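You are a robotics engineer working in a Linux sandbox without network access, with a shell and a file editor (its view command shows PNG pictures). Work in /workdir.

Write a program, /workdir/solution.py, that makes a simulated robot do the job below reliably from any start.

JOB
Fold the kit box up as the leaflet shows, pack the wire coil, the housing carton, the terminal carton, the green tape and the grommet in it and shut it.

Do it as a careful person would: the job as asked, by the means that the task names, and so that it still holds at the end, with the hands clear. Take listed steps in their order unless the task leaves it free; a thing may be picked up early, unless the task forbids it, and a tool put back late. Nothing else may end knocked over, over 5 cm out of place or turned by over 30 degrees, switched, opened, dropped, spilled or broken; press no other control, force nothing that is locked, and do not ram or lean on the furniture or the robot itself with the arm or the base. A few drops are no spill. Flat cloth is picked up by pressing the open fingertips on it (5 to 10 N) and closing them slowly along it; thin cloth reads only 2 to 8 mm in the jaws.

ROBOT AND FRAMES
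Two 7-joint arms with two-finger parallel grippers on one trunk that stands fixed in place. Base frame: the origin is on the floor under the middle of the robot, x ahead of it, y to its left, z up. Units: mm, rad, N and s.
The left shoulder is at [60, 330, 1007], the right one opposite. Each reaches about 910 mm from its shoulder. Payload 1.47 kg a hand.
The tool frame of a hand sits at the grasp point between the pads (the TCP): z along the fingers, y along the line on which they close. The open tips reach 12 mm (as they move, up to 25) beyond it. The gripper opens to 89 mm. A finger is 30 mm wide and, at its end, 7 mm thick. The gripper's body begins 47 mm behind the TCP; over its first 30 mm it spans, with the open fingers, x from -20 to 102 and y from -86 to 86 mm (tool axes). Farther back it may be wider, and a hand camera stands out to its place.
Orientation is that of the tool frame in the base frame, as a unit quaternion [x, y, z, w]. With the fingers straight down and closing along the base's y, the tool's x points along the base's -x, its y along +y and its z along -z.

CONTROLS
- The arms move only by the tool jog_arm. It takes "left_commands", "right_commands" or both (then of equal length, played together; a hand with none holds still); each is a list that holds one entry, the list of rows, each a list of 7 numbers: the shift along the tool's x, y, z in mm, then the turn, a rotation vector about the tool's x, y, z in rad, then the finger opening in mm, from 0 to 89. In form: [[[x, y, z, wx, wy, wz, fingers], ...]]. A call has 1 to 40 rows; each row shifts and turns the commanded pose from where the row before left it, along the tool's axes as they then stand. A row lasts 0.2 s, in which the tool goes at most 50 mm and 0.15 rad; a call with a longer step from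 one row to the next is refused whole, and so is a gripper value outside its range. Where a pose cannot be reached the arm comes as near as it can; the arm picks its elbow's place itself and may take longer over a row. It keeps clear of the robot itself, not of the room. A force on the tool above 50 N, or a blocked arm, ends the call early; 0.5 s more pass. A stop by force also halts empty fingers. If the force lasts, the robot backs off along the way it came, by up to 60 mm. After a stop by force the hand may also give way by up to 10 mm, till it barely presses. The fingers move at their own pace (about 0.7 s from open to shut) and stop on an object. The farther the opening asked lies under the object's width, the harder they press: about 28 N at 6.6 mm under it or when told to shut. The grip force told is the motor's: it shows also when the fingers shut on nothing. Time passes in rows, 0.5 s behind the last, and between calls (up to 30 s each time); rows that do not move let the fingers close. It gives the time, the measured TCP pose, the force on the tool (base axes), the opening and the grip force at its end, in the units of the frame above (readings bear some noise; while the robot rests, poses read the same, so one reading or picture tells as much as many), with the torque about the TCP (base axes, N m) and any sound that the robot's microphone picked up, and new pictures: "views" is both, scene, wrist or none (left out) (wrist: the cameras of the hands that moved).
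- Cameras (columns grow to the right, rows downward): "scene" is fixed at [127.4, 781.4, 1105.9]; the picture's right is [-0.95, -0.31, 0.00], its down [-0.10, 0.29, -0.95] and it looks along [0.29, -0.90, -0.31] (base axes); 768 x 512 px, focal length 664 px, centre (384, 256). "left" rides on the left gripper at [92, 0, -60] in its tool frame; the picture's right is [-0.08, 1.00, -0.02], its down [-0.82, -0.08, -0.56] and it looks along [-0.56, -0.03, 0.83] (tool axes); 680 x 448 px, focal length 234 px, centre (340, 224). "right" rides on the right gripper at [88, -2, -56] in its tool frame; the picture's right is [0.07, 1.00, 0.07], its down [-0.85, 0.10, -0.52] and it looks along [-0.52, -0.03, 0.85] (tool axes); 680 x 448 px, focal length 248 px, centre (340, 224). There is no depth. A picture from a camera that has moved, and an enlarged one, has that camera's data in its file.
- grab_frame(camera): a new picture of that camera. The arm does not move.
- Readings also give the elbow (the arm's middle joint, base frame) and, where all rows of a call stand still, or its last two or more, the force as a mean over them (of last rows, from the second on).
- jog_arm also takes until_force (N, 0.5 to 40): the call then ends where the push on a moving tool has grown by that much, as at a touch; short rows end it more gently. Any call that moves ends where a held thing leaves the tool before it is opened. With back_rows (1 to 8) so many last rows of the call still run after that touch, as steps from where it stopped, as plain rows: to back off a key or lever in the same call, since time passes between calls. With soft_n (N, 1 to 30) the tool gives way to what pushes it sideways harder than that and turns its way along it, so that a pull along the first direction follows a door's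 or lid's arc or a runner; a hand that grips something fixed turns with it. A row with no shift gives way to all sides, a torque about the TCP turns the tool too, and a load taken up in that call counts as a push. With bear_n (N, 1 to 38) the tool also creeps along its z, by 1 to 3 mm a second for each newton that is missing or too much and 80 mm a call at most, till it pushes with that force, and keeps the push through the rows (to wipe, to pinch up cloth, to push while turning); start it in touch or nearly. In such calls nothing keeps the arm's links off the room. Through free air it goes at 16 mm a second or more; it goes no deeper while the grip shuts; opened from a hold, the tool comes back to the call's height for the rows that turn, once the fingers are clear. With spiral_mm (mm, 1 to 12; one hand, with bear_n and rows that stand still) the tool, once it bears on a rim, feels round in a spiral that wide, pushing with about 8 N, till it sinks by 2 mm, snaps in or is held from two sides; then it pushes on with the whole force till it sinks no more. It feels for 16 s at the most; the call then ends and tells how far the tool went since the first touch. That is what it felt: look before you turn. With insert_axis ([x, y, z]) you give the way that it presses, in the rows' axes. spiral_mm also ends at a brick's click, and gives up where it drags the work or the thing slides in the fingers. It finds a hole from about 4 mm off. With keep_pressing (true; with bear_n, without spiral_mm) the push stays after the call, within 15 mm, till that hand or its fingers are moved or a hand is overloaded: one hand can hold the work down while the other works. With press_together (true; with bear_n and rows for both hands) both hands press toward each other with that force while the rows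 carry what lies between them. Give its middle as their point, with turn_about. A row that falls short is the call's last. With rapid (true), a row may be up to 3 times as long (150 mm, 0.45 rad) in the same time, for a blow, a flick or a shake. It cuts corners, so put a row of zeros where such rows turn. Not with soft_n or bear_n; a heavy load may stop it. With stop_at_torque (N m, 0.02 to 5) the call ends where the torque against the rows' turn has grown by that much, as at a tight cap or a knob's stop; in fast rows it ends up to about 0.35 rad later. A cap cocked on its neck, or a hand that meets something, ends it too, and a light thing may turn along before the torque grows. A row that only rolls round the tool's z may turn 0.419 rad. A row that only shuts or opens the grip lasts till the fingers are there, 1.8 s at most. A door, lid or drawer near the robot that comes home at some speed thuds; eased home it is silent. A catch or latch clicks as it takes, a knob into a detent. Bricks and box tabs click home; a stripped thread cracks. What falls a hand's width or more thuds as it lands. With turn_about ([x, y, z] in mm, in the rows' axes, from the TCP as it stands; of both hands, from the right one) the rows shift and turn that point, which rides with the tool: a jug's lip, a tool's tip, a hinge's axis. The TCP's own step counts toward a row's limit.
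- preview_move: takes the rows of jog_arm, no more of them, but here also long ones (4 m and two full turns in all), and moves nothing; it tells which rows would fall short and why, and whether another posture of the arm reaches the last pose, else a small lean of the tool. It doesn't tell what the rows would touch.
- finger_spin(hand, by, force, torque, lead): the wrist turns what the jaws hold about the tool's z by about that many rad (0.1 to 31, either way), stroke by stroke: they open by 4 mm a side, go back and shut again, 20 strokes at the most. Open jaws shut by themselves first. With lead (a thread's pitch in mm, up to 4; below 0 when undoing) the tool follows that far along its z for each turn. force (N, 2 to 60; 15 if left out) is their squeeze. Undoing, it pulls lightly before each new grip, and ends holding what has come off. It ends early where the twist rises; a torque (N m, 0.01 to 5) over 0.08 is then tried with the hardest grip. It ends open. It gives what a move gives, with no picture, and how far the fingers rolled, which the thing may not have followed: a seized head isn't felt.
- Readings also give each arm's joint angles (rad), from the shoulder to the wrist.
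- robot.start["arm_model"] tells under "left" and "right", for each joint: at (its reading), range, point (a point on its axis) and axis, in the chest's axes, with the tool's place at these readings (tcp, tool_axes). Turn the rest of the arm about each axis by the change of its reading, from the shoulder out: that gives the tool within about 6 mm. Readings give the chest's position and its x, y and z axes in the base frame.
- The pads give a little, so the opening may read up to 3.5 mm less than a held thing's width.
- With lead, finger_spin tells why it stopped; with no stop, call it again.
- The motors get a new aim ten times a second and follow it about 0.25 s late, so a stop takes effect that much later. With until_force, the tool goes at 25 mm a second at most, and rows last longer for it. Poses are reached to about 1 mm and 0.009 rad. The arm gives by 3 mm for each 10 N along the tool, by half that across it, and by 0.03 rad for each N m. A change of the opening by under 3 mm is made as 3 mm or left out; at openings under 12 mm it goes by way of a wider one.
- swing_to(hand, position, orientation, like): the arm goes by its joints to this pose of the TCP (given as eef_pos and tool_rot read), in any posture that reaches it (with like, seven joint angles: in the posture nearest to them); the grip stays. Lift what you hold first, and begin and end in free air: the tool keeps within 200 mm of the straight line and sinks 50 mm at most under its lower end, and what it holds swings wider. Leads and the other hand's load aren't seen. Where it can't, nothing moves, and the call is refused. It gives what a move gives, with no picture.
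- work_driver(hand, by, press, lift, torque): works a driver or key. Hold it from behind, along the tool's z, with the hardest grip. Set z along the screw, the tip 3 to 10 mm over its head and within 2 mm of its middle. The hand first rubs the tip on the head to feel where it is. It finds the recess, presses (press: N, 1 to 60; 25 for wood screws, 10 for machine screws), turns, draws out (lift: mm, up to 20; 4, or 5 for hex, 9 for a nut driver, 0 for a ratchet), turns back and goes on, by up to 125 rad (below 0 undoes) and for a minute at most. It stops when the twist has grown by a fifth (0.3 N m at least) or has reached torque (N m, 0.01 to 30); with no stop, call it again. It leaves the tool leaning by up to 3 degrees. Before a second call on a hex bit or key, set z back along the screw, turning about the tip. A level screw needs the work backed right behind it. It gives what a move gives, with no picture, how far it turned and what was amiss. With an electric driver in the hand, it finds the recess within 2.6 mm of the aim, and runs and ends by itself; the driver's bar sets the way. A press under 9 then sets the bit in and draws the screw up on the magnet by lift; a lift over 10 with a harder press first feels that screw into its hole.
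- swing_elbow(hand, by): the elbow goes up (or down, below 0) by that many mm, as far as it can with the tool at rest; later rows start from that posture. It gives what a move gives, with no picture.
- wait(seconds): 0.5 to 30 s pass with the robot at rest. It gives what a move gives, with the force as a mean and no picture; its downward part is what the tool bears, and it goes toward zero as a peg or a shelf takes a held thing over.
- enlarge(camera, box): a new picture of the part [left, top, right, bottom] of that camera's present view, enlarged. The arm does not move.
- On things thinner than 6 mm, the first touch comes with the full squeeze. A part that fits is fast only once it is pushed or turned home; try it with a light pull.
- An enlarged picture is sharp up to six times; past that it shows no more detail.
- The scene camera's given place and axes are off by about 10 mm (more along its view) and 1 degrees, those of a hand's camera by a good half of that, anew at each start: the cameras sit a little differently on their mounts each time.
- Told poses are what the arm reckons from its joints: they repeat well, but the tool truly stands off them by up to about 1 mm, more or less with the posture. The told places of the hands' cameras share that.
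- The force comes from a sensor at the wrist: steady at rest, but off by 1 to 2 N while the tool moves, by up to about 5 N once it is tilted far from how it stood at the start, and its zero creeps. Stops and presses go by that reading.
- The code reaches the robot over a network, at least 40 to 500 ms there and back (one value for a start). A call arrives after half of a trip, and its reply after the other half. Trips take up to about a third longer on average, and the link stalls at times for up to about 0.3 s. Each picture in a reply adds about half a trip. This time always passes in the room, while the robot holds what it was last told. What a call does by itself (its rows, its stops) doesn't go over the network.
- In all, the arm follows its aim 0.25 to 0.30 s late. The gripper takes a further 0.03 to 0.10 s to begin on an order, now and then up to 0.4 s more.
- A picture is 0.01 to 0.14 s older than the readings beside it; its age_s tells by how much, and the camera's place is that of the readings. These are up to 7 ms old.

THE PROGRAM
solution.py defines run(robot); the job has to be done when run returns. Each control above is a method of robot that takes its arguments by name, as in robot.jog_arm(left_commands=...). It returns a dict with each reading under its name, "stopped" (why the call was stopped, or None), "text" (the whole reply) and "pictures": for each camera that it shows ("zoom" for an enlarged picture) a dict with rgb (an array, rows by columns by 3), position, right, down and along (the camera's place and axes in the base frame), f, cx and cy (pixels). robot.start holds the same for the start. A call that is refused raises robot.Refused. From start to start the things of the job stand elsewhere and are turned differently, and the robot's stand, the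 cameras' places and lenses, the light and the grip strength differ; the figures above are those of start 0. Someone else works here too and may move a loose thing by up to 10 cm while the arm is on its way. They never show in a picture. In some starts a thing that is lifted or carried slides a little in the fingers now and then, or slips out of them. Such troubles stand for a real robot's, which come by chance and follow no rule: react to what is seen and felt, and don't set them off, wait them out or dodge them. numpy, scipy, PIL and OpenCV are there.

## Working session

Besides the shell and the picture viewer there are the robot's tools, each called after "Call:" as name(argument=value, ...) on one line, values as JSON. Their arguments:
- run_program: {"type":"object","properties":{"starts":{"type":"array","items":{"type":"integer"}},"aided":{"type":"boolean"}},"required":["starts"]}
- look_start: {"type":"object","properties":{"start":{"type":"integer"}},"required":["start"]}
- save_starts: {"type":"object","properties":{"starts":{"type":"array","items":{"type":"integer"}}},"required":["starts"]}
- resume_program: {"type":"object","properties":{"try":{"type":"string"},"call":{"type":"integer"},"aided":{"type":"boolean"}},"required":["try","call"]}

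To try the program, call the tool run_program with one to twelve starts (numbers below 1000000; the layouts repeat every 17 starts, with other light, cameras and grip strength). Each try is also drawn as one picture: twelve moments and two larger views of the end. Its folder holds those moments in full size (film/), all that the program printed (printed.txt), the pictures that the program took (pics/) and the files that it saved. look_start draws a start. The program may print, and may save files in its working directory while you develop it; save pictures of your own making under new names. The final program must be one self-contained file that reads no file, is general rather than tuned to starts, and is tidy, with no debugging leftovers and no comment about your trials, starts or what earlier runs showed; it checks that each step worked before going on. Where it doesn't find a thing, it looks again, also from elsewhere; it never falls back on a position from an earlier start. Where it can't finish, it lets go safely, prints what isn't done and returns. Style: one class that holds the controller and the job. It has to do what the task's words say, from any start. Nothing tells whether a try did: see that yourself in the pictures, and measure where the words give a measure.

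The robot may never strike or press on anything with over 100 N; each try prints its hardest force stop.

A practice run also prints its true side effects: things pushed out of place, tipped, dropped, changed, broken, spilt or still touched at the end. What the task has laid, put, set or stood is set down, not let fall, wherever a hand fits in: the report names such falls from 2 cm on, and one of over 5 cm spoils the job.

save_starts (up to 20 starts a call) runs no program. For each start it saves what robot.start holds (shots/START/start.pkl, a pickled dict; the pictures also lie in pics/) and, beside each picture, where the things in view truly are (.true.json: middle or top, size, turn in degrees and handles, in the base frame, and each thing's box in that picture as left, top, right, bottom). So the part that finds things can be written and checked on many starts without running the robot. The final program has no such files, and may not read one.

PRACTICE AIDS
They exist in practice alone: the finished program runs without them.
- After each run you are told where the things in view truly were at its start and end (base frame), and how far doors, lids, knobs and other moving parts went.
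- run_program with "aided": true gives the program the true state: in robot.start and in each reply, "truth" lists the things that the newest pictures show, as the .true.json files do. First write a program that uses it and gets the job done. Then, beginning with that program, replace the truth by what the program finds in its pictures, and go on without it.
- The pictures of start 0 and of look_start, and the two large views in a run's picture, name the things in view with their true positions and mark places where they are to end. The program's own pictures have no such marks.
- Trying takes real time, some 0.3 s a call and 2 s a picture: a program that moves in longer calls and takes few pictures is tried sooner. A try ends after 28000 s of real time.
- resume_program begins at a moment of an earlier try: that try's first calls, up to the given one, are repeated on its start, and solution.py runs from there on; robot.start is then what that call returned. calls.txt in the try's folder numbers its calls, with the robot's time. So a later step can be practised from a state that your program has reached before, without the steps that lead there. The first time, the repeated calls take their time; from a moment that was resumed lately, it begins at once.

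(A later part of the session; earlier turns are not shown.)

```bash
cd /workdir && wc -l src/*.py exp/*.py
```

```text
   26 src/10_head.py
   32 src/12_things.py
   96 src/20_math.py
  169 src/22_pictures.py
  205 src/30_motion.py
  173 src/40_sight.py
  112 src/50_handling.py
  115 src/60_layout.py
  262 src/70_folding.py
   87 src/80_packing.py
   24 exp/e1.py
   24 exp/e10.py
   23 exp/e11.py
   14 exp/e12.py
   10 exp/e13.py
   14 exp/e2.py
   25 exp/e3.py
   30 exp/e4.py
   29 exp/e5.py
   19 exp/e6.py
   19 exp/e7.py
    6 exp/e8.py
   14 exp/e9.py
   22 exp/elbow.py
   81 exp/h.py
    3 exp/r.py
   34 exp/survey.py
 1668 total
```

```bash
cd /workdir && cat src/10_head.py src/12_things.py src/20_math.py src/22_pictures.py
```

```text
"""Folds the kit box as its leaflet shows, packs the five parts in it and shuts it.

Box frame: the origin lies on the table under the middle of the box's floor, v points to the
lid, u to the side wall that is farther from the robot, z up. The hand on the lid's side is the
"rear" hand, the other the "front" hand. Lengths are in mm, forces in N, angles in degrees.
"""
import itertools
import re
from collections import namedtuple

import cv2
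import numpy as np
from scipy import ndimage, optimize
from scipy.spatial.transform import Rotation

X, Y, Z = U, V, _ = np.eye(3)
HANDS = ('left', 'right')
SIDE = {'left': 1, 'right': -1}
OTHER = {'left': 'right', 'right': 'left'}
OPEN = 89
REACH = 690
ARM, WRIST_BEHIND, WRIST_ASIDE = 624, 247, 76

# One waypoint of a hand: TCP, tool axes, finger opening, longest row. None keeps what was.
Aim = namedtuple('Aim', 'p R gap step', defaults=(None,) * 4)
STAY = Aim()

# The blank: card thickness, creases and half of its outline, in the box frame.
CARD = 2.8
SIDE_CREASE, SIDE_EDGE, EAR_CREASE, WING_CREASE = 91.6, 142.7, 93.2, 86.8
FRONT_EDGE, FRONT_WALL, BACK_CREASE, FLAP_CREASE, FLAP_EDGE = -203, -93.5, 96.5, 330.3, 373.3
RIM = 52.7
HALF_BLANK = [(0, -203), (33, -203), (35, -206.5), (65, -206.5), (67, -203), (85.7, -203), (89, -156),
              (89, -152.7), (130.6, -152.7), (140.8, -132.5), (140.8, -94), (142.7, -92), (142.7, 92),
              (140.8, 94), (140.8, 132.5), (130.6, 152.7), (92, 152.7), (113, 171), (130, 199.5),
              (130, 307), (88, 323.6), (82.2, 331), (70.5, 373.3), (0, 373.3)]
HALF_TRAY = [(0, -98.3), (93, -98.3), (93, 90)]

# The parts: colour, rough size, the heights of their widest outline and of the fingertips that take
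# them, and their place in the box as (u, v, heading of the hand's camera while they are set down).
Part = namedtuple('Part', 'colour size widest grip_height slot')
PARTS = {'wire coil': Part('red', (79, 77, 17), 9, 2, (38, -38, 45)),
         'housing carton': Part('white', (70, 48, 30), 30, 6, (44, 47, 90)),
         'terminal carton': Part('yellow', (62, 42, 26), 26, 6, (-45, -48, 0)),
         'green tape': Part('green', (54, 54, 19), 19, 3, (-38, 11, 67)),
         'grommet': Part('black', (41, 41, 26), 6, 2, (-22, 64, 94))}

# What shows of the box from above: points of its edge on the table, their outward directions, its height there.
Outline = namedtuple('Outline', 'points outward height')
# An edge of the blank: a point of it, the directions outward and along it, and that of the lifting hand's camera.
Edge = namedtuple('Edge', 'point out along camera')
# A part as a picture shows it: how doubtful that is, its foot's middle, its outline's size and heading.
Sighting = namedtuple('Sighting', 'doubt middle size angle')
# A way to take a part: its merit, the room left, the place on the table, tool axes, opening, the part's width.
Grip = namedtuple('Grip', 'worth room spot R gap width')

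CELL = 5
GRID = np.stack(np.meshgrid(np.arange(0, 1100, CELL), np.arange(-950, 950, CELL), 0., indexing='ij'), -1)[:, :, 0]


def insist(failure, step, *arguments, tries=3):
    """Repeats a step until it tells that it worked."""
    if not any(step(*arguments) for _ in range(tries)):
        raise RuntimeError(failure)


def unit(v):
    return np.asarray(v, float) / np.linalg.norm(v)


def turn(axis, angle):
    return Rotation.from_rotvec(unit(axis) * np.radians(angle)).as_matrix()


def cos(angle):
    return np.cos(np.radians(angle))


def sin(angle):
    return np.sin(np.radians(angle))


def heading(v):
    return np.degrees(np.arctan2(v[1], v[0]))


def level(angle):
    """The horizontal direction with this heading."""
    return X * cos(angle) + Y * sin(angle)


def wrap(angle, period=360):
    return (angle + period / 2) % period - period / 2


def axes(fingers, camera):
    """Tool axes with the fingers along one direction and the camera toward another."""
    z = unit(fingers)
    x = unit(camera - z * (camera @ z))
    return np.column_stack([x, np.cross(z, x), z])


def upright(camera, toward=X, lean=0):
    """Tool axes with the fingers down and the wrist leaning toward a direction."""
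    return axes(-Z * cos(lean) - toward * sin(lean), camera)


DOWN, SLANTED = upright(U), upright(-V, V, 45)


def tip_length(gap):
    """How far the fingertips reach beyond the TCP at this opening."""
    return np.interp(gap, [0, 20, 45, 60, 75, 89], [24, 25, 23.5, 21.3, 17.5, 12.2])


def forward(arm, q):
    """TCP, tool axes and Jacobian (mm and rad for each rad) of an arm at joint angles q."""
    R, t, points, spindles = np.eye(3), np.zeros(3), [], []
    turns = Rotation.from_rotvec(arm['axis'] * (q - arm['at'])[:, None]).as_matrix()
    for M, point, axis in zip(turns, arm['point'], arm['axis']):
        points.append(R @ point + t)
        spindles.append(R @ axis)
        t, R = t + R @ (point - M @ point), R @ M
    tcp = R @ arm['tcp'] + t
    return tcp, R @ arm['tool_axes'], np.hstack([np.cross(spindles, tcp - points), spindles]).T


def inverse(arm, q, p, R, rounds=4):
    """Joint angles near q for a pose; the wrist's roll is left without limits."""
    q = np.array(q, float)
    scale = np.array([300., 300, 300, 1, 1, 1])
    for _ in range(rounds):
        tcp, tool, J = forward(arm, q)
        J = J / scale[:, None]
        error = np.r_[p - tcp, Rotation.from_matrix(R @ tool.T).as_rotvec()] / scale
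        change = J.T @ np.linalg.solve(J @ J.T + 1e-3 * np.eye(6), error)
        q += change / max(1, abs(change).max() / .4)
    return q


def lid_point(angle, u, v, inward=0):
    """Where a point of the flat lid is in the box frame once the back wall has turned by this angle."""
    return V * BACK_CREASE + Z * CARD / 2 + turn(U, angle) @ [u, v - BACK_CREASE, inward]


def slab_distance(points, half_width, first, last):
    """The level distance of box frame points from a rectangle that lies along v; below zero inside."""
    d = np.stack([abs(points[..., 0]) - half_width, abs(points[..., 1] - (first + last) / 2) - (last - first) / 2])
    return np.hypot(*np.maximum(d, 0)) + np.minimum(d.max(0), 0)


def flat_distance(points):
    """The level distance of box frame points from the flat blank."""
    return np.min([slab_distance(points, *slab) for slab in ((143, -153, 153), (88, -207, 373), (130, 175, 315))], 0)


def outline_of(half, height):
    """The outline through these corners and their mirror images."""
    corners = np.array([(u, v, 0) for u, v in half])
    points, outward = [], []
    for a, b in zip(corners, corners[1:]):
        n = int(np.linalg.norm(b - a) / 5)
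        points += [a + (b - a) * (i + .5) / n for i in range(n)]
        outward += [unit(np.cross(b - a, Z))] * n
    return Outline(*(np.vstack([rows, np.multiply(rows, [-1, 1, 1])]) for rows in (points, outward)), height)


BLANK, TRAY = outline_of(HALF_BLANK, CARD), outline_of(HALF_TRAY, RIM)


def project(view, points):
    """Columns and rows of base frame points in a picture."""
    d = (points - view['eye']) @ view['axes']
    return view['centre'] + view['f'] * d[..., :2] / np.maximum(d[..., 2:], 1)


def unproject(view, pixels, z):
    """The points at this height that the pixels show."""
    rays = np.c_[(pixels - view['centre']) / view['f'], np.ones(len(pixels))] @ view['axes'].T
    return view['eye'] + rays * (z - view['eye'][2]) / np.minimum(rays[:, 2:], -1e-3)


def corrected(view, error):
    """The view under these errors of the camera's mount, its lens and the joints, in multiples of the usual."""
    sag = view['jacobian'] @ error[7:] * .0007
    by_arm, by_mount = Rotation.from_rotvec([sag[3:], error[3:6] * .01]).as_matrix()
    return dict(view, eye=view['eye'] + sag[:3] + view['axes'] @ error[:3] * 5, f=view['f'] * (1 + error[6] * .012),
                axes=by_arm @ view['axes'] @ by_mount)


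def sample(image, pixels):
    """The values of an image at these pixels; NaN outside it."""
    flat = np.float32(pixels).reshape(-1, pixels.shape[-2], 2)
    values = cv2.remap(np.float32(image), flat, None, cv2.INTER_LINEAR, borderValue=(np.nan,) * 4)
    return values.reshape(pixels.shape[:-1] + image.shape[2:])


def look_up(chart, points):
    """The values of a map of the room at base frame points."""
    cells = (points[..., :2] - GRID[0, 0, :2]) / CELL
    return ndimage.map_coordinates(chart, np.moveaxis(cells, -1, 0), order=1, mode='nearest')


def morph(mask, operation, size):
    kernel = cv2.getStructuringElement(cv2.MORPH_ELLIPSE, (int(size) | 1,) * 2)
    return cv2.morphologyEx(np.uint8(mask), operation, kernel) > 0


def depth_in(mask):
    """How far each cell of the map lies inside the mask; below zero outside it."""
    return (ndimage.distance_transform_edt(mask) - ndimage.distance_transform_edt(~mask)) * CELL


def near_edge(mask):
    """The straight line, x over y, that bounds a region of the map toward the robot."""
    columns = np.flatnonzero(mask.sum(0) > 20)
    x, y = GRID[mask.argmax(0)[columns], columns, :2].T
    lines = [np.polyfit(y[[i, k]], x[[i, k]], 1) for i, k in itertools.combinations(range(0, len(x), 6), 2)]
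    return max(lines, key=lambda line: np.sum(abs(np.polyval(line, y) - x) < 6) - np.sum(np.polyval(line, y) > x + 15))


def unhidden(view):
    """The picture with NaN where the hands may be."""
    mask = np.zeros(view['rgb'].shape[:2], np.uint8)
    for hand, (tcp, R, gap) in view['hands'].items():
        tip, blocks = tip_length(gap), [[(-25, 25), (-55, 55), (-70, -42)]]
        for side in (1, -1):
            blocks += [[(-20, 20), (side * (gap / 2 - 6), side * (gap / 2 + 19)), (tip - 50, tip + 7)],
                       [(-20, 20), (side * (gap / 2 - 10), side * 90), (-50, tip - 38)]]
        if hand != view['hand']:
            blocks += [[(-60, 115), (-55, 55), (-125, -45)], [(-70, 70), (-70, 70), (-300, -120)]]
        for block in blocks:
            corners = tcp + np.array(list(itertools.product(*block))) @ R.T
            corners = corners[(corners - view['eye']) @ view['axes'][:, 2] > 10]
            if len(corners) > 2:
                cv2.fillConvexPoly(mask, cv2.convexHull(np.int32(project(view, corners))), 1)
    return np.where(mask[..., None], np.float32('nan'), cv2.GaussianBlur(np.float32(view['rgb']), (0, 0), .7))


def search_outline(views, z, outline):
    """The rough place and turn at which an outline best matches brown-to-green edges."""
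    slopes = np.zeros(GRID.shape[:2] + (2,), np.float32)
    for view in views:
        red, green, _ = np.moveaxis(sample(view['clear'], project(view, GRID + Z * (z + outline.height))), -1, 0)
        slope = np.nan_to_num(np.dstack(np.gradient(ndimage.gaussian_filter(np.log((green + 20) / (red + 20)), 1.2))))
        slopes += slope / (np.linalg.norm(slope, axis=-1, keepdims=True) + .05)
    half = 80
    slopes, best = np.pad(slopes, ((half, half), (half, half), (0, 0))), (0, None, None)
    for yaw in range(-90, 270, 2):
        R, stencil = turn(Z, yaw)[:2], np.zeros((2 * half + 1, 2 * half + 1, 2), np.float32)
        stencil[tuple(np.int32(np.rint(R @ outline.points.T / CELL)) + half)] = outline.outward @ R.T
        _, score, _, (column, row) = cv2.minMaxLoc(cv2.matchTemplate(slopes, stencil, cv2.TM_CCORR))
        if score >= best[0]:
            best = score, GRID[row, column] + Z * z, yaw
    return best[1:]


def card_edges(view, points, normals, reach):
    """Where card gives way to table near each point: pixels, their normals, and which were found."""
    pixels = project(view, points)
    across = (project(view, points + np.cross(Z, normals)) - pixels)[:, ::-1] * [-1, 1]
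    across /= np.linalg.norm(across, axis=1, keepdims=True) + 1e-9
    steps = np.arange(-reach - 4, reach + 4.1, .5)
    red, green, _ = np.moveaxis(sample(view['clear'], pixels[:, None] + across[:, None] * steps[:, None]), -1, 0)
    redness = np.nan_to_num((red - green) / (np.mean(red + green, axis=1, keepdims=True) + 10))
    drop = -ndimage.gaussian_filter1d(redness, 2, axis=1, order=1)
    each, peak = np.arange(len(points)), 8 + drop[:, 8:-8].argmax(1)
    before, top, after = (drop[each, peak + k] for k in (-1, 0, 1))
    shift = (before - after) / (2 * (before - 2 * top + after) - 1e-9)
    found = (top > .008) & (abs(shift) < 1)
    return pixels + across * (steps[peak] + shift.clip(-1, 1) / 2)[:, None], across, found


def tints(view, table_points):
    """Redness, blueness and lightness of each pixel, as log ratios to the table top round it."""
    red, green, blue = np.moveaxis(np.log(view['clear'] + 8), -1, 0)
    tint = np.dstack([red - green, blue - green, green])
    tint -= np.nanmedian(sample(tint, project(view, table_points)), 0)
    bare = (abs(tint) < [.1, .1, .5]).all(-1, keepdims=True)
    sums = cv2.blur(cv2.blur(np.dstack([np.nan_to_num(tint) * bare, bare]), (61, 61)), (61, 61))
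    return tint - sums[..., :3] / (sums[..., 3:] + .02)


def colours(tint, card):
    """A mask for each colour of the job; card is the tint of the blank."""
    red, blue, light = np.moveaxis(tint, -1, 0)
    return {'table': (np.hypot(red, blue) < .07) & (abs(light + .15) < .4),
            'floor': (red < .05) & (blue < .2),
            'card': (abs(red - card[0]) < card[0] / 2) & (abs(blue - card[1]) < .12) & (abs(light + .3) < .7),
            'red': red > .72,
            'white': (light > .22) & (red - blue < .6 * (card[0] - card[1])) & (red > -.05),
            'yellow': (blue < card[1] - .16) & (red > .08) & (red < .65),
            'green': (red < -.14) & (blue < .03),
            'black': (light < -.55) & (abs(red - .2) < .3) & (blue > -.08)}


def sightings(view, name, z):
    """The blobs of a view that look like this part lying on a table of this height."""
    part, masks = PARTS[name], view['colours']
    scale = view['f'] / (view['eye'][2] - z)
    carton = part.colour in ('white', 'yellow')
    mask = masks['white'] | masks['yellow'] if carton else masks[part.colour]
    mask = morph(morph(mask, cv2.MORPH_CLOSE, (20 if part.colour == 'red' else 5) * scale + 1), cv2.MORPH_OPEN, 3)
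    for contour in cv2.findContours(np.uint8(mask), cv2.RETR_LIST, cv2.CHAIN_APPROX_NONE)[0]:
        hull = cv2.convexHull(contour)
        rim = np.float32(unproject(view, hull[:, 0], z + part.widest)[:, :2])
        middle, size, angle = cv2.minAreaRect(rim)
        if size[0] < size[1]:
            size, angle = size[::-1], angle + 90
        middle = np.array([*middle, z])
        slant = np.linalg.norm((middle - view['eye'])[:2]) / (view['eye'][2] - z)
        if not (.7 * part.size[1] < size[0] < 1.2 * part.size[0] + 30 * slant and size[1] > .7 * part.size[2]):
            continue
        inside = cv2.fillConvexPoly(np.zeros(mask.shape, np.uint8), hull, 1) > 0
        ring = morph(inside, cv2.MORPH_DILATE, 8 + 16 * scale) & ~morph(inside, cv2.MORPH_DILATE, 4 + 6 * scale)
        alone = (masks['table'] | masks['card'])[ring].mean()
        cut_off = np.isnan(np.pad(view['clear'][1:-1, 1:-1, 0], 1, constant_values=np.nan)[ring]).any()
        if cut_off or alone < .5 or mask[inside].mean() < .35:
            continue
        if carton and (masks['yellow'][inside].mean() > .02) != (part.colour == 'yellow'):
            continue
        odd = abs(np.log(np.divide(size, part.size[:2]))).sum()
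        yield Sighting(slant + 2 * (1 - alone) + 2 * odd, middle, size, angle)
```

```bash
cd /workdir && cat src/30_motion.py src/40_sight.py
```

```text
class KitBoxJob:
    def __init__(self, robot):
        self.robot = robot
        self.now = dict(robot.start)
        self.gap = dict.fromkeys(HANDS, OPEN)
        self.sent, self.arm, self.mount, self.press_axis = {}, {}, {}, {}
        self.lens_error = {hand: np.zeros(14) for hand in HANDS}
        chest = np.array(robot.start['chest position'])
        for hand in HANDS:
            self.sync(hand)
            arm = {key: np.array(value, float) for key, value in robot.start['arm_model'][hand].items()}
            arm.update(point=arm['point'] + chest, tcp=arm['tcp'] + chest, tool_axes=arm['tool_axes'].T)
            self.arm[hand] = arm
            self.mount[hand] = self.tool(hand).T @ (robot.start['pictures'][hand]['position'] - self.tcp(hand))
        self.set_pose([0, 0, 740], Y)
        self.outline = BLANK
        self.inland = self.room = np.full(GRID.shape[:2], 1000.)
        self.bare = self.card_tint = None
        self.parts, self.folded = {}, False

    # ------------------------------------------------------------------ readings

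    def tcp(self, hand):
        return np.array(self.now[hand + '_eef_pos'], float)

    def tool(self, hand):
        return Rotation.from_quat(self.now[hand + '_tool_rot']).as_matrix()

    def width(self, hand):
        return self.now[hand + '_gripper_width']

    def force(self, hand):
        return np.array(self.now[hand + '_ft_force'], float)

    def torque(self, hand):
        return np.array(self.now[hand + '_ft_torque'], float)

    def joints(self, hand):
        return np.array(self.now[hand + '_joint angles'], float)

    def shoulder(self, hand):
        return self.arm[hand]['point'][0]

    def side(self, hand):
        """The direction along v, in the box frame, toward this hand's own side."""
        return V if hand == self.rear else -V

    def tip(self, hand):
        """The point between the fingertips, in the box frame."""
        return self.to_box(self.tcp(hand) + self.tool(hand)[:, 2] * tip_length(self.width(hand)))

    def to_base(self, points):
        return self.origin + np.asarray(points, float) @ self.frame.T

    def to_box(self, points):
        return (points - self.origin) @ self.frame

    def jacobian(self, hand, point):
        """How a point that rides on the hand shifts and turns with each joint."""
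        J = forward(self.arm[hand], self.joints(hand))[2]
        return np.vstack([J[:3] + np.cross(J[3:].T, point - self.tcp(hand)).T, J[3:]])

    def give(self, hand):
        """How far the fingertips yield to a force, in mm for each N."""
        R = self.tool(hand)
        J = self.jacobian(hand, self.tcp(hand) + R[:, 2] * tip_length(0))[:3]
        return J @ np.diag([1.1] * 4 + [1.5] * 3) @ J.T / 1e6 + R @ np.diag([.13, .13, .26]) @ R.T

    # ------------------------------------------------------------------ motion

    def sync(self, *hands):
        self.sent.update({hand: (self.tcp(hand), self.tool(hand)) for hand in hands})

    def aim(self, hand, tip, R=DOWN, gap=0, step=None, load=(0, 0, 0)):
        """The waypoint for fingertips that bear a load at this place with these tool axes, all in the box frame."""
        tip, R = self.to_base(tip), axes(self.frame @ R[:, 2], self.frame @ R[:, 0])
        return Aim(tip - R[:, 2] * tip_length(gap) - self.give(hand) @ self.frame @ load, R, gap, step)

    def eased(self, hand, p, R):
        """The pose, leaning about the fingertips toward the shoulder as far as the arm's length calls for."""
        wrist = p - R[:, 2] * WRIST_BEHIND - self.shoulder(hand)
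        spindle = np.cross(R[:, 2], wrist)
        excess = np.hypot(wrist @ R[:, 2], np.linalg.norm(spindle) - WRIST_ASIDE) - ARM
        leaning = turn(spindle, max(0, excess) / 4.2) @ R
        return p + (R - leaning)[:, 2] * tip_length(0), leaning

    def path(self, hand, aims, step, swing):
        """One pose for each row through the waypoints, rolling the way that the wrist allows."""
        (p, R), gap, q, poses = self.sent[hand], self.gap[hand], self.joints(hand), []
        arm = self.arm[hand]
        for aim in aims:
            goal, Q = p if aim.p is None else aim.p, R if aim.R is None else aim.R
            if aim.p is not None:
                goal, Q = self.eased(hand, goal, Q)
            gap = gap if aim.gap is None else aim.gap
            quat = Rotation.from_matrix(R.T @ Q).as_quat()
            roll = wrap(2 * np.degrees(np.arctan2(quat[2], quat[3])))
            lean = Rotation.from_matrix(R.T @ Q @ turn(Z, -roll)).as_rotvec()
            options = []
            for roll in (roll, roll - np.copysign(360, roll)):
                n = int(np.ceil(max(.5, np.linalg.norm(goal - p) / (aim.step or step),
                                    np.hypot(np.linalg.norm(lean), np.radians(roll)) / swing)))
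                leg = [Aim(p + (goal - p) * t, R @ Rotation.from_rotvec(lean * t).as_matrix() @ turn(Z, roll * t), gap)
                       for t in np.arange(1, n + 1) / n]
                end = q
                for pose in leg[2::3] + leg[-1:]:
                    end = inverse(arm, end, pose.p, pose.R, 3)
                options.append((abs(end[6]), leg, end))
                if abs(end[6]) < np.pi or n < 3:
                    break
            _, leg, q = min(options, key=lambda option: option[0])
            poses += leg
            p, R = goal, Q
        return poses

    def move_both(self, plans, step=45, swing=.14, **options):
        """Plays waypoints for one or both hands; tells whether they ran to their end.

        Card that springs off shut fingers ends a call like a lost load, so that stop is passed over.
        """
        paths = {hand: self.path(hand, aims, step, swing) for hand, aims in plans.items()}
        length, done = max(map(len, paths.values())), 0
        while done < length:
            rows = {}
            for hand, path in paths.items():
                part = (path + path[-1:] * (length - len(path)))[done:done + 36]
                part = self.path(hand, part[:1], 49, .149) + part[1:]
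                rows[hand + '_commands'] = [[
                    [*map(float, R.T @ (b.p - p)), *map(float, Rotation.from_matrix(R.T @ b.R).as_rotvec()),
                     float(np.clip(b.gap, 0, OPEN))] for (p, R, *_), b in zip([self.sent[hand]] + part, part)]]
                self.sent[hand], self.gap[hand] = part[-1][:2], part[-1].gap
            count = max(len(own) for own, in rows.values())
            for own, in rows.values():
                own += [[0] * 6 + own[-1][6:]] * (count - len(own))
            self.note(self.robot.jog_arm(**rows, **options))
            for hand in paths:
                lag = np.linalg.norm(self.tcp(hand) - self.sent[hand][0])
                if 'bear_n' in options:
                    self.sync(hand)
                elif lag > 6 + 1.2 * np.linalg.norm(self.force(hand)):
                    self.sync(hand)
                    self.now['stopped'] = f'the {hand} arm fell short by {lag:.0f} mm'
            let_go = re.search(r'row (\d+).*left the tool', self.now['stopped'] or '')
            if self.now['stopped'] and not let_go:
                return False
            done += int(let_go[1]) if let_go else 36
        return True

    def note(self, reply):
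        self.now.update({'heard': '', 'stopped': None, **reply})
        if self.now['stopped']:
            self.sync(*HANDS)

    def try_move(self, hand, *aims, **options):
        return self.move_both({hand: aims}, **options)

    def move(self, hand, *aims, **options):
        if not self.try_move(hand, *aims, **options):
            raise RuntimeError(f'a move was stopped: {self.now["stopped"]}')

    def wait(self, hand, seconds=.5):
        """Rests; returns the mean force on a hand, in the box frame."""
        self.note(self.robot.wait(seconds=seconds))
        return self.now.get(hand + '_mean force', self.force(hand)) @ self.frame

    def travel(self, hand, aim, height):
        """Goes up, across with the fingertips at least this high over the table, and down to the aim."""
        self.sync(hand)
        floor = [-np.inf, -np.inf, self.origin[2] + height + tip_length(0)]
        self.move(hand, Aim(np.maximum(self.tcp(hand), floor)), Aim(np.maximum(aim.p, floor), aim.R, aim.gap), aim)

    def touch(self, hand, depth, step=1.5, force=2):
        """Goes down by up to this depth; tells whether the hand met something."""
        return not self.try_move(hand, Aim(self.sent[hand][0] - Z * depth), step=step, until_force=force)

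    def park(self, *hands):
        """Puts the hands up beside the work, with the elbows over the shoulders."""
        for hand in hands:
            self.release(hand)
            place = np.array([480, 390 * SIDE[hand], self.origin[2] + 320])
            if np.linalg.norm(self.tcp(hand) - place) > 20:
                self.travel(hand, Aim(place, upright(X), OPEN), 220)
            q = self.joints(hand)
            if abs(q[2]) > .4:
                self.note(self.robot.swing_to(
                    hand=hand, position=self.now[hand + '_eef_pos'], orientation=self.now[hand + '_tool_rot'],
                    like=[float(angle) for angle in (q[0] + q[2], q[1], 0, q[3], 0, q[5], q[6])]))
                self.sync(hand)

    def reach(self, hand, points):
        return np.linalg.norm((points - self.shoulder(hand))[..., :2], axis=-1)

    def bearing(self, hand, point):
        return heading(point - self.shoulder(hand))

    def nearer(self, point):
        return min(HANDS, key=lambda hand: self.reach(hand, point))

    def within(self, hand, point, nearest, farthest):
        """The point, drawn along its bearing into a range of distances from the shoulder."""
        reach = self.reach(hand, point)
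        return point + level(self.bearing(hand, point)) * (np.clip(reach, nearest, farthest) - reach)


    # ------------------------------------------------------------------ sight

    def photo(self, hand):
        """A view from a hand's camera."""
        self.wait(hand)
        picture = self.robot.grab_frame(camera=hand)['pictures'][hand]
        eye = np.array(picture['position'], float)
        view = dict(hand=hand, rgb=picture['rgb'], eye=eye, f=picture['f'], jacobian=self.jacobian(hand, eye),
                    axes=np.column_stack([picture['right'], picture['down'], picture['along']]),
                    centre=np.array([picture['cx'], picture['cy']]) - .5,
                    hands={h: (self.tcp(h), self.tool(h), self.width(h)) for h in HANDS})
        view = corrected(view, self.lens_error[hand])
        return dict(view, clear=unhidden(view))

    def overhead(self, hand, eye, bearing, tilt):
        """The waypoint that puts a hand's camera at this place; at a tilt of 30 it looks straight down."""
        R = upright(level(bearing), level(bearing), -tilt)
        return Aim(eye - R @ self.mount[hand], R, OPEN)

    def look_down(self, hand, point, height=280):
        """A view from right above a point of the table."""
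        eye, tilt = self.within(hand, point, 430, 850) + Z * height, np.interp(self.reach(hand, point), [430, 600], [0, 30])
        self.travel(hand, self.overhead(hand, eye, self.bearing(hand, point), tilt), 175)
        return self.photo(hand)

    def set_pose(self, origin, to_lid):
        """Sets the box frame, with u pointing away from the robot."""
        across = np.cross(to_lid, Z)
        self.origin = np.array(origin, float)
        self.frame = np.column_stack([across * np.copysign(1, across[0]), to_lid, Z])
        self.rear, self.front = HANDS if to_lid[1] > 0 else HANDS[::-1]

    def fit_outline(self, views, reaches, trust):
        """Fits the box frame and the cameras' errors, smaller the more they are trusted, to the outline.

        Returns the share of the visible outline that matches in the worst view, and the errors.
        """
        origin, frame, outline = self.origin, self.frame, self.outline

        def model(x, view):
            view = corrected(view, x[3:].reshape(2, -1)[HANDS.index(view['hand'])])
            R = turn(Z, x[2]) @ frame
            points, normals = origin + [*x[:2], 0] + outline.points @ R.T, outline.outward @ R.T
            points[:, 2] += outline.height * (np.sum((view['eye'] - points) * normals, 1) < 0)
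            return view, points, normals

        def misses(x):
            return [np.sum((pixels - project(*model(x, view)[:2])) * across, 1)[found]
                    for view, (pixels, across, found) in zip(views, edges)]

        def costs(x):
            return np.r_[np.arcsinh(np.concatenate(misses(x)) / .4), x[:3] / 50, x[3:] * trust]

        x = np.zeros(31)
        for reach in reaches:
            edges = [card_edges(*model(x, view), reach) for view in views]
            x = optimize.least_squares(costs, x, max_nfev=20).x
        self.set_pose(origin + [*x[:2], 0], turn(Z, x[2]) @ frame[:, 1])
        due = [np.isfinite(sample(view['clear'], edge[0])[:, 0]).sum() for view, edge in zip(views, edges)]
        return min(np.sum(abs(miss) < 1.5) / max(n, 40) for miss, n in zip(misses(x), due)), x[3:].reshape(2, -1)

    def classify(self, view):
        """Adds the colour masks to a view."""
        points = self.to_base(BLANK.points + BLANK.outward * 12) if self.bare is None else self.bare
        tint = tints(view, points)
        if self.card_tint is None:
            self.card_tint = np.nanmedian(sample(tint, project(view, self.to_base(BLANK.points - BLANK.outward * 12))), 0)
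        return dict(view, colours=colours(tint, self.card_tint))

    def chart(self, views):
        """Maps how far each place lies inside the table's edge, and how far from anything tall."""
        cells = GRID + Z * self.origin[2]

        def seen(mask_of):
            return np.any([morph(sample(mask_of(view), project(view, cells)) > .5, cv2.MORPH_OPEN, 3)
                           for view in views], 0)

        table = seen(lambda view: view['colours']['table'])
        known = (flat_distance(self.to_box(cells)) < 10) | (self.part_distance(cells) < 30)
        pieces, _ = ndimage.label(morph(table, cv2.MORPH_OPEN, 7) | known)
        table &= np.isin(pieces, pieces[known])
        before = GRID[..., 0] < np.polyval(near_edge(table), GRID[..., 1])
        hull = cv2.convexHull(np.int32(np.argwhere(table & ~before)[:, ::-1]))
        top = cv2.fillConvexPoly(np.zeros(table.shape, np.uint8), hull, 1) > 0
        walls = seen(lambda view: np.isfinite(view['clear'][..., 0])) & ~seen(lambda view: view['colours']['floor'])
        tall = morph(np.where(top, ~(table | known), walls & ~before), cv2.MORPH_OPEN, 7)
        pieces, _ = ndimage.label(tall)
        self.inland = depth_in(top)
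        self.room = depth_in(~np.isin(pieces, pieces[tall & (self.inland > -20)]))
        self.bare = cells[table & (self.inland > 15)][::7]

    def note_parts(self, views, names=PARTS, doubt=4):
        """Keeps the best sighting of each part; returns the names of those that were not seen."""
        missing = []
        for name in names:
            found = [seen for view in views for seen in sightings(view, name, self.origin[2])
                     if seen.doubt < doubt and look_up(self.inland, seen.middle[None]) > -5]
            if found:
                self.parts[name] = min(found, key=lambda seen: seen.doubt)
            else:
                missing.append(name)
        return missing

    def locate(self, hand, view):
        """Measures where the box lies now, if need be in a second view from higher up."""
        pose = self.origin, self.frame[:, 1]
        for attempt in range(3):
            if attempt == 2:
                view = self.look_down(hand, self.origin, 400)
            if attempt:
                origin, yaw = search_outline([view], self.origin[2], self.outline)
                self.set_pose(origin, level(yaw + 90))
            if self.fit_outline([view], (12, 6, 3, 2), trust=100)[0] > .7:
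                return
            self.set_pose(*pose)
        raise RuntimeError('the box is not to be seen')

    def wide_views(self):
        """Two views from each hand that cover the table."""
        views = []
        for x, y, tilt in ((560, 250, 0), (590, 290, 25)):
            self.move_both({hand: [self.overhead(hand, np.array([x, y * SIDE[hand], 1150 + 1.6 * tilt]), 0, tilt)]
                            for hand in HANDS})
            views += [self.photo(hand) for hand in HANDS]
        return views

    def survey(self):
        """Finds the blank, feels the table's height, calibrates the cameras and maps the table."""
        self.move_both({hand: [Aim(np.maximum(self.tcp(hand), [0, -np.inf, 1060]))] for hand in HANDS})
        for _ in range(3):
            wide, close, heights = self.wide_views(), [], []
            origin, yaw = search_outline(wide, self.origin[2], self.outline)
            self.set_pose(origin, level(yaw + 90))
            self.park(*HANDS)
            for hand in HANDS:
                middle = self.within(hand, self.to_base([0, 85, 0]), 450, 620)
                bearing = self.bearing(hand, middle)
                self.travel(hand, Aim(self.within(hand, self.origin, 0, 660) + Z * 60, upright(level(bearing)), 0), 150)
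                if not self.touch(hand, 70, step=3, force=3):
                    raise RuntimeError('the table was not felt')
                heights.append(self.tip(hand)[2] - CARD)
                for side in (bearing - 80, bearing + 80):
                    self.travel(hand, self.overhead(hand, middle + level(side) * 50 + Z * 300, side, 20), 100)
                    close.append(self.photo(hand))
                self.park(hand)
            self.origin[2] += np.mean(heights)
            match, errors = self.fit_outline(wide + close, (14, 9, 6, 4, 2), trust=2)
            if match > .6 and np.ptp(heights) < 2.5:
                break
        else:
            raise RuntimeError('the blank was not found')
        self.lens_error = dict(zip(HANDS, errors))
        views = [self.classify(corrected(view, self.lens_error[view['hand']])) for view in close + wide]
        missing = self.note_parts(views)
        self.chart(views)
        for name in missing:
            views += self.seek(name)
            self.chart(views)

    def seek(self, name):
        """Looks over the table, piece by piece, until a part is seen; returns the views."""
        places = [np.array([x, y, self.origin[2]]) for y in (-400, 400, -130, 130) for x in (500, 700)]
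        if name in self.parts:
            places.sort(key=lambda place: np.linalg.norm(place - self.parts[name].middle))
        views = []
        for place in places:
            hand = self.nearer(place)
            self.park(OTHER[hand])
            views.append(self.classify(self.look_down(hand, place, 420)))
            if not self.note_parts(views[-1:], [name]):
                return views
        raise RuntimeError(f'the {name} is not to be seen')
```

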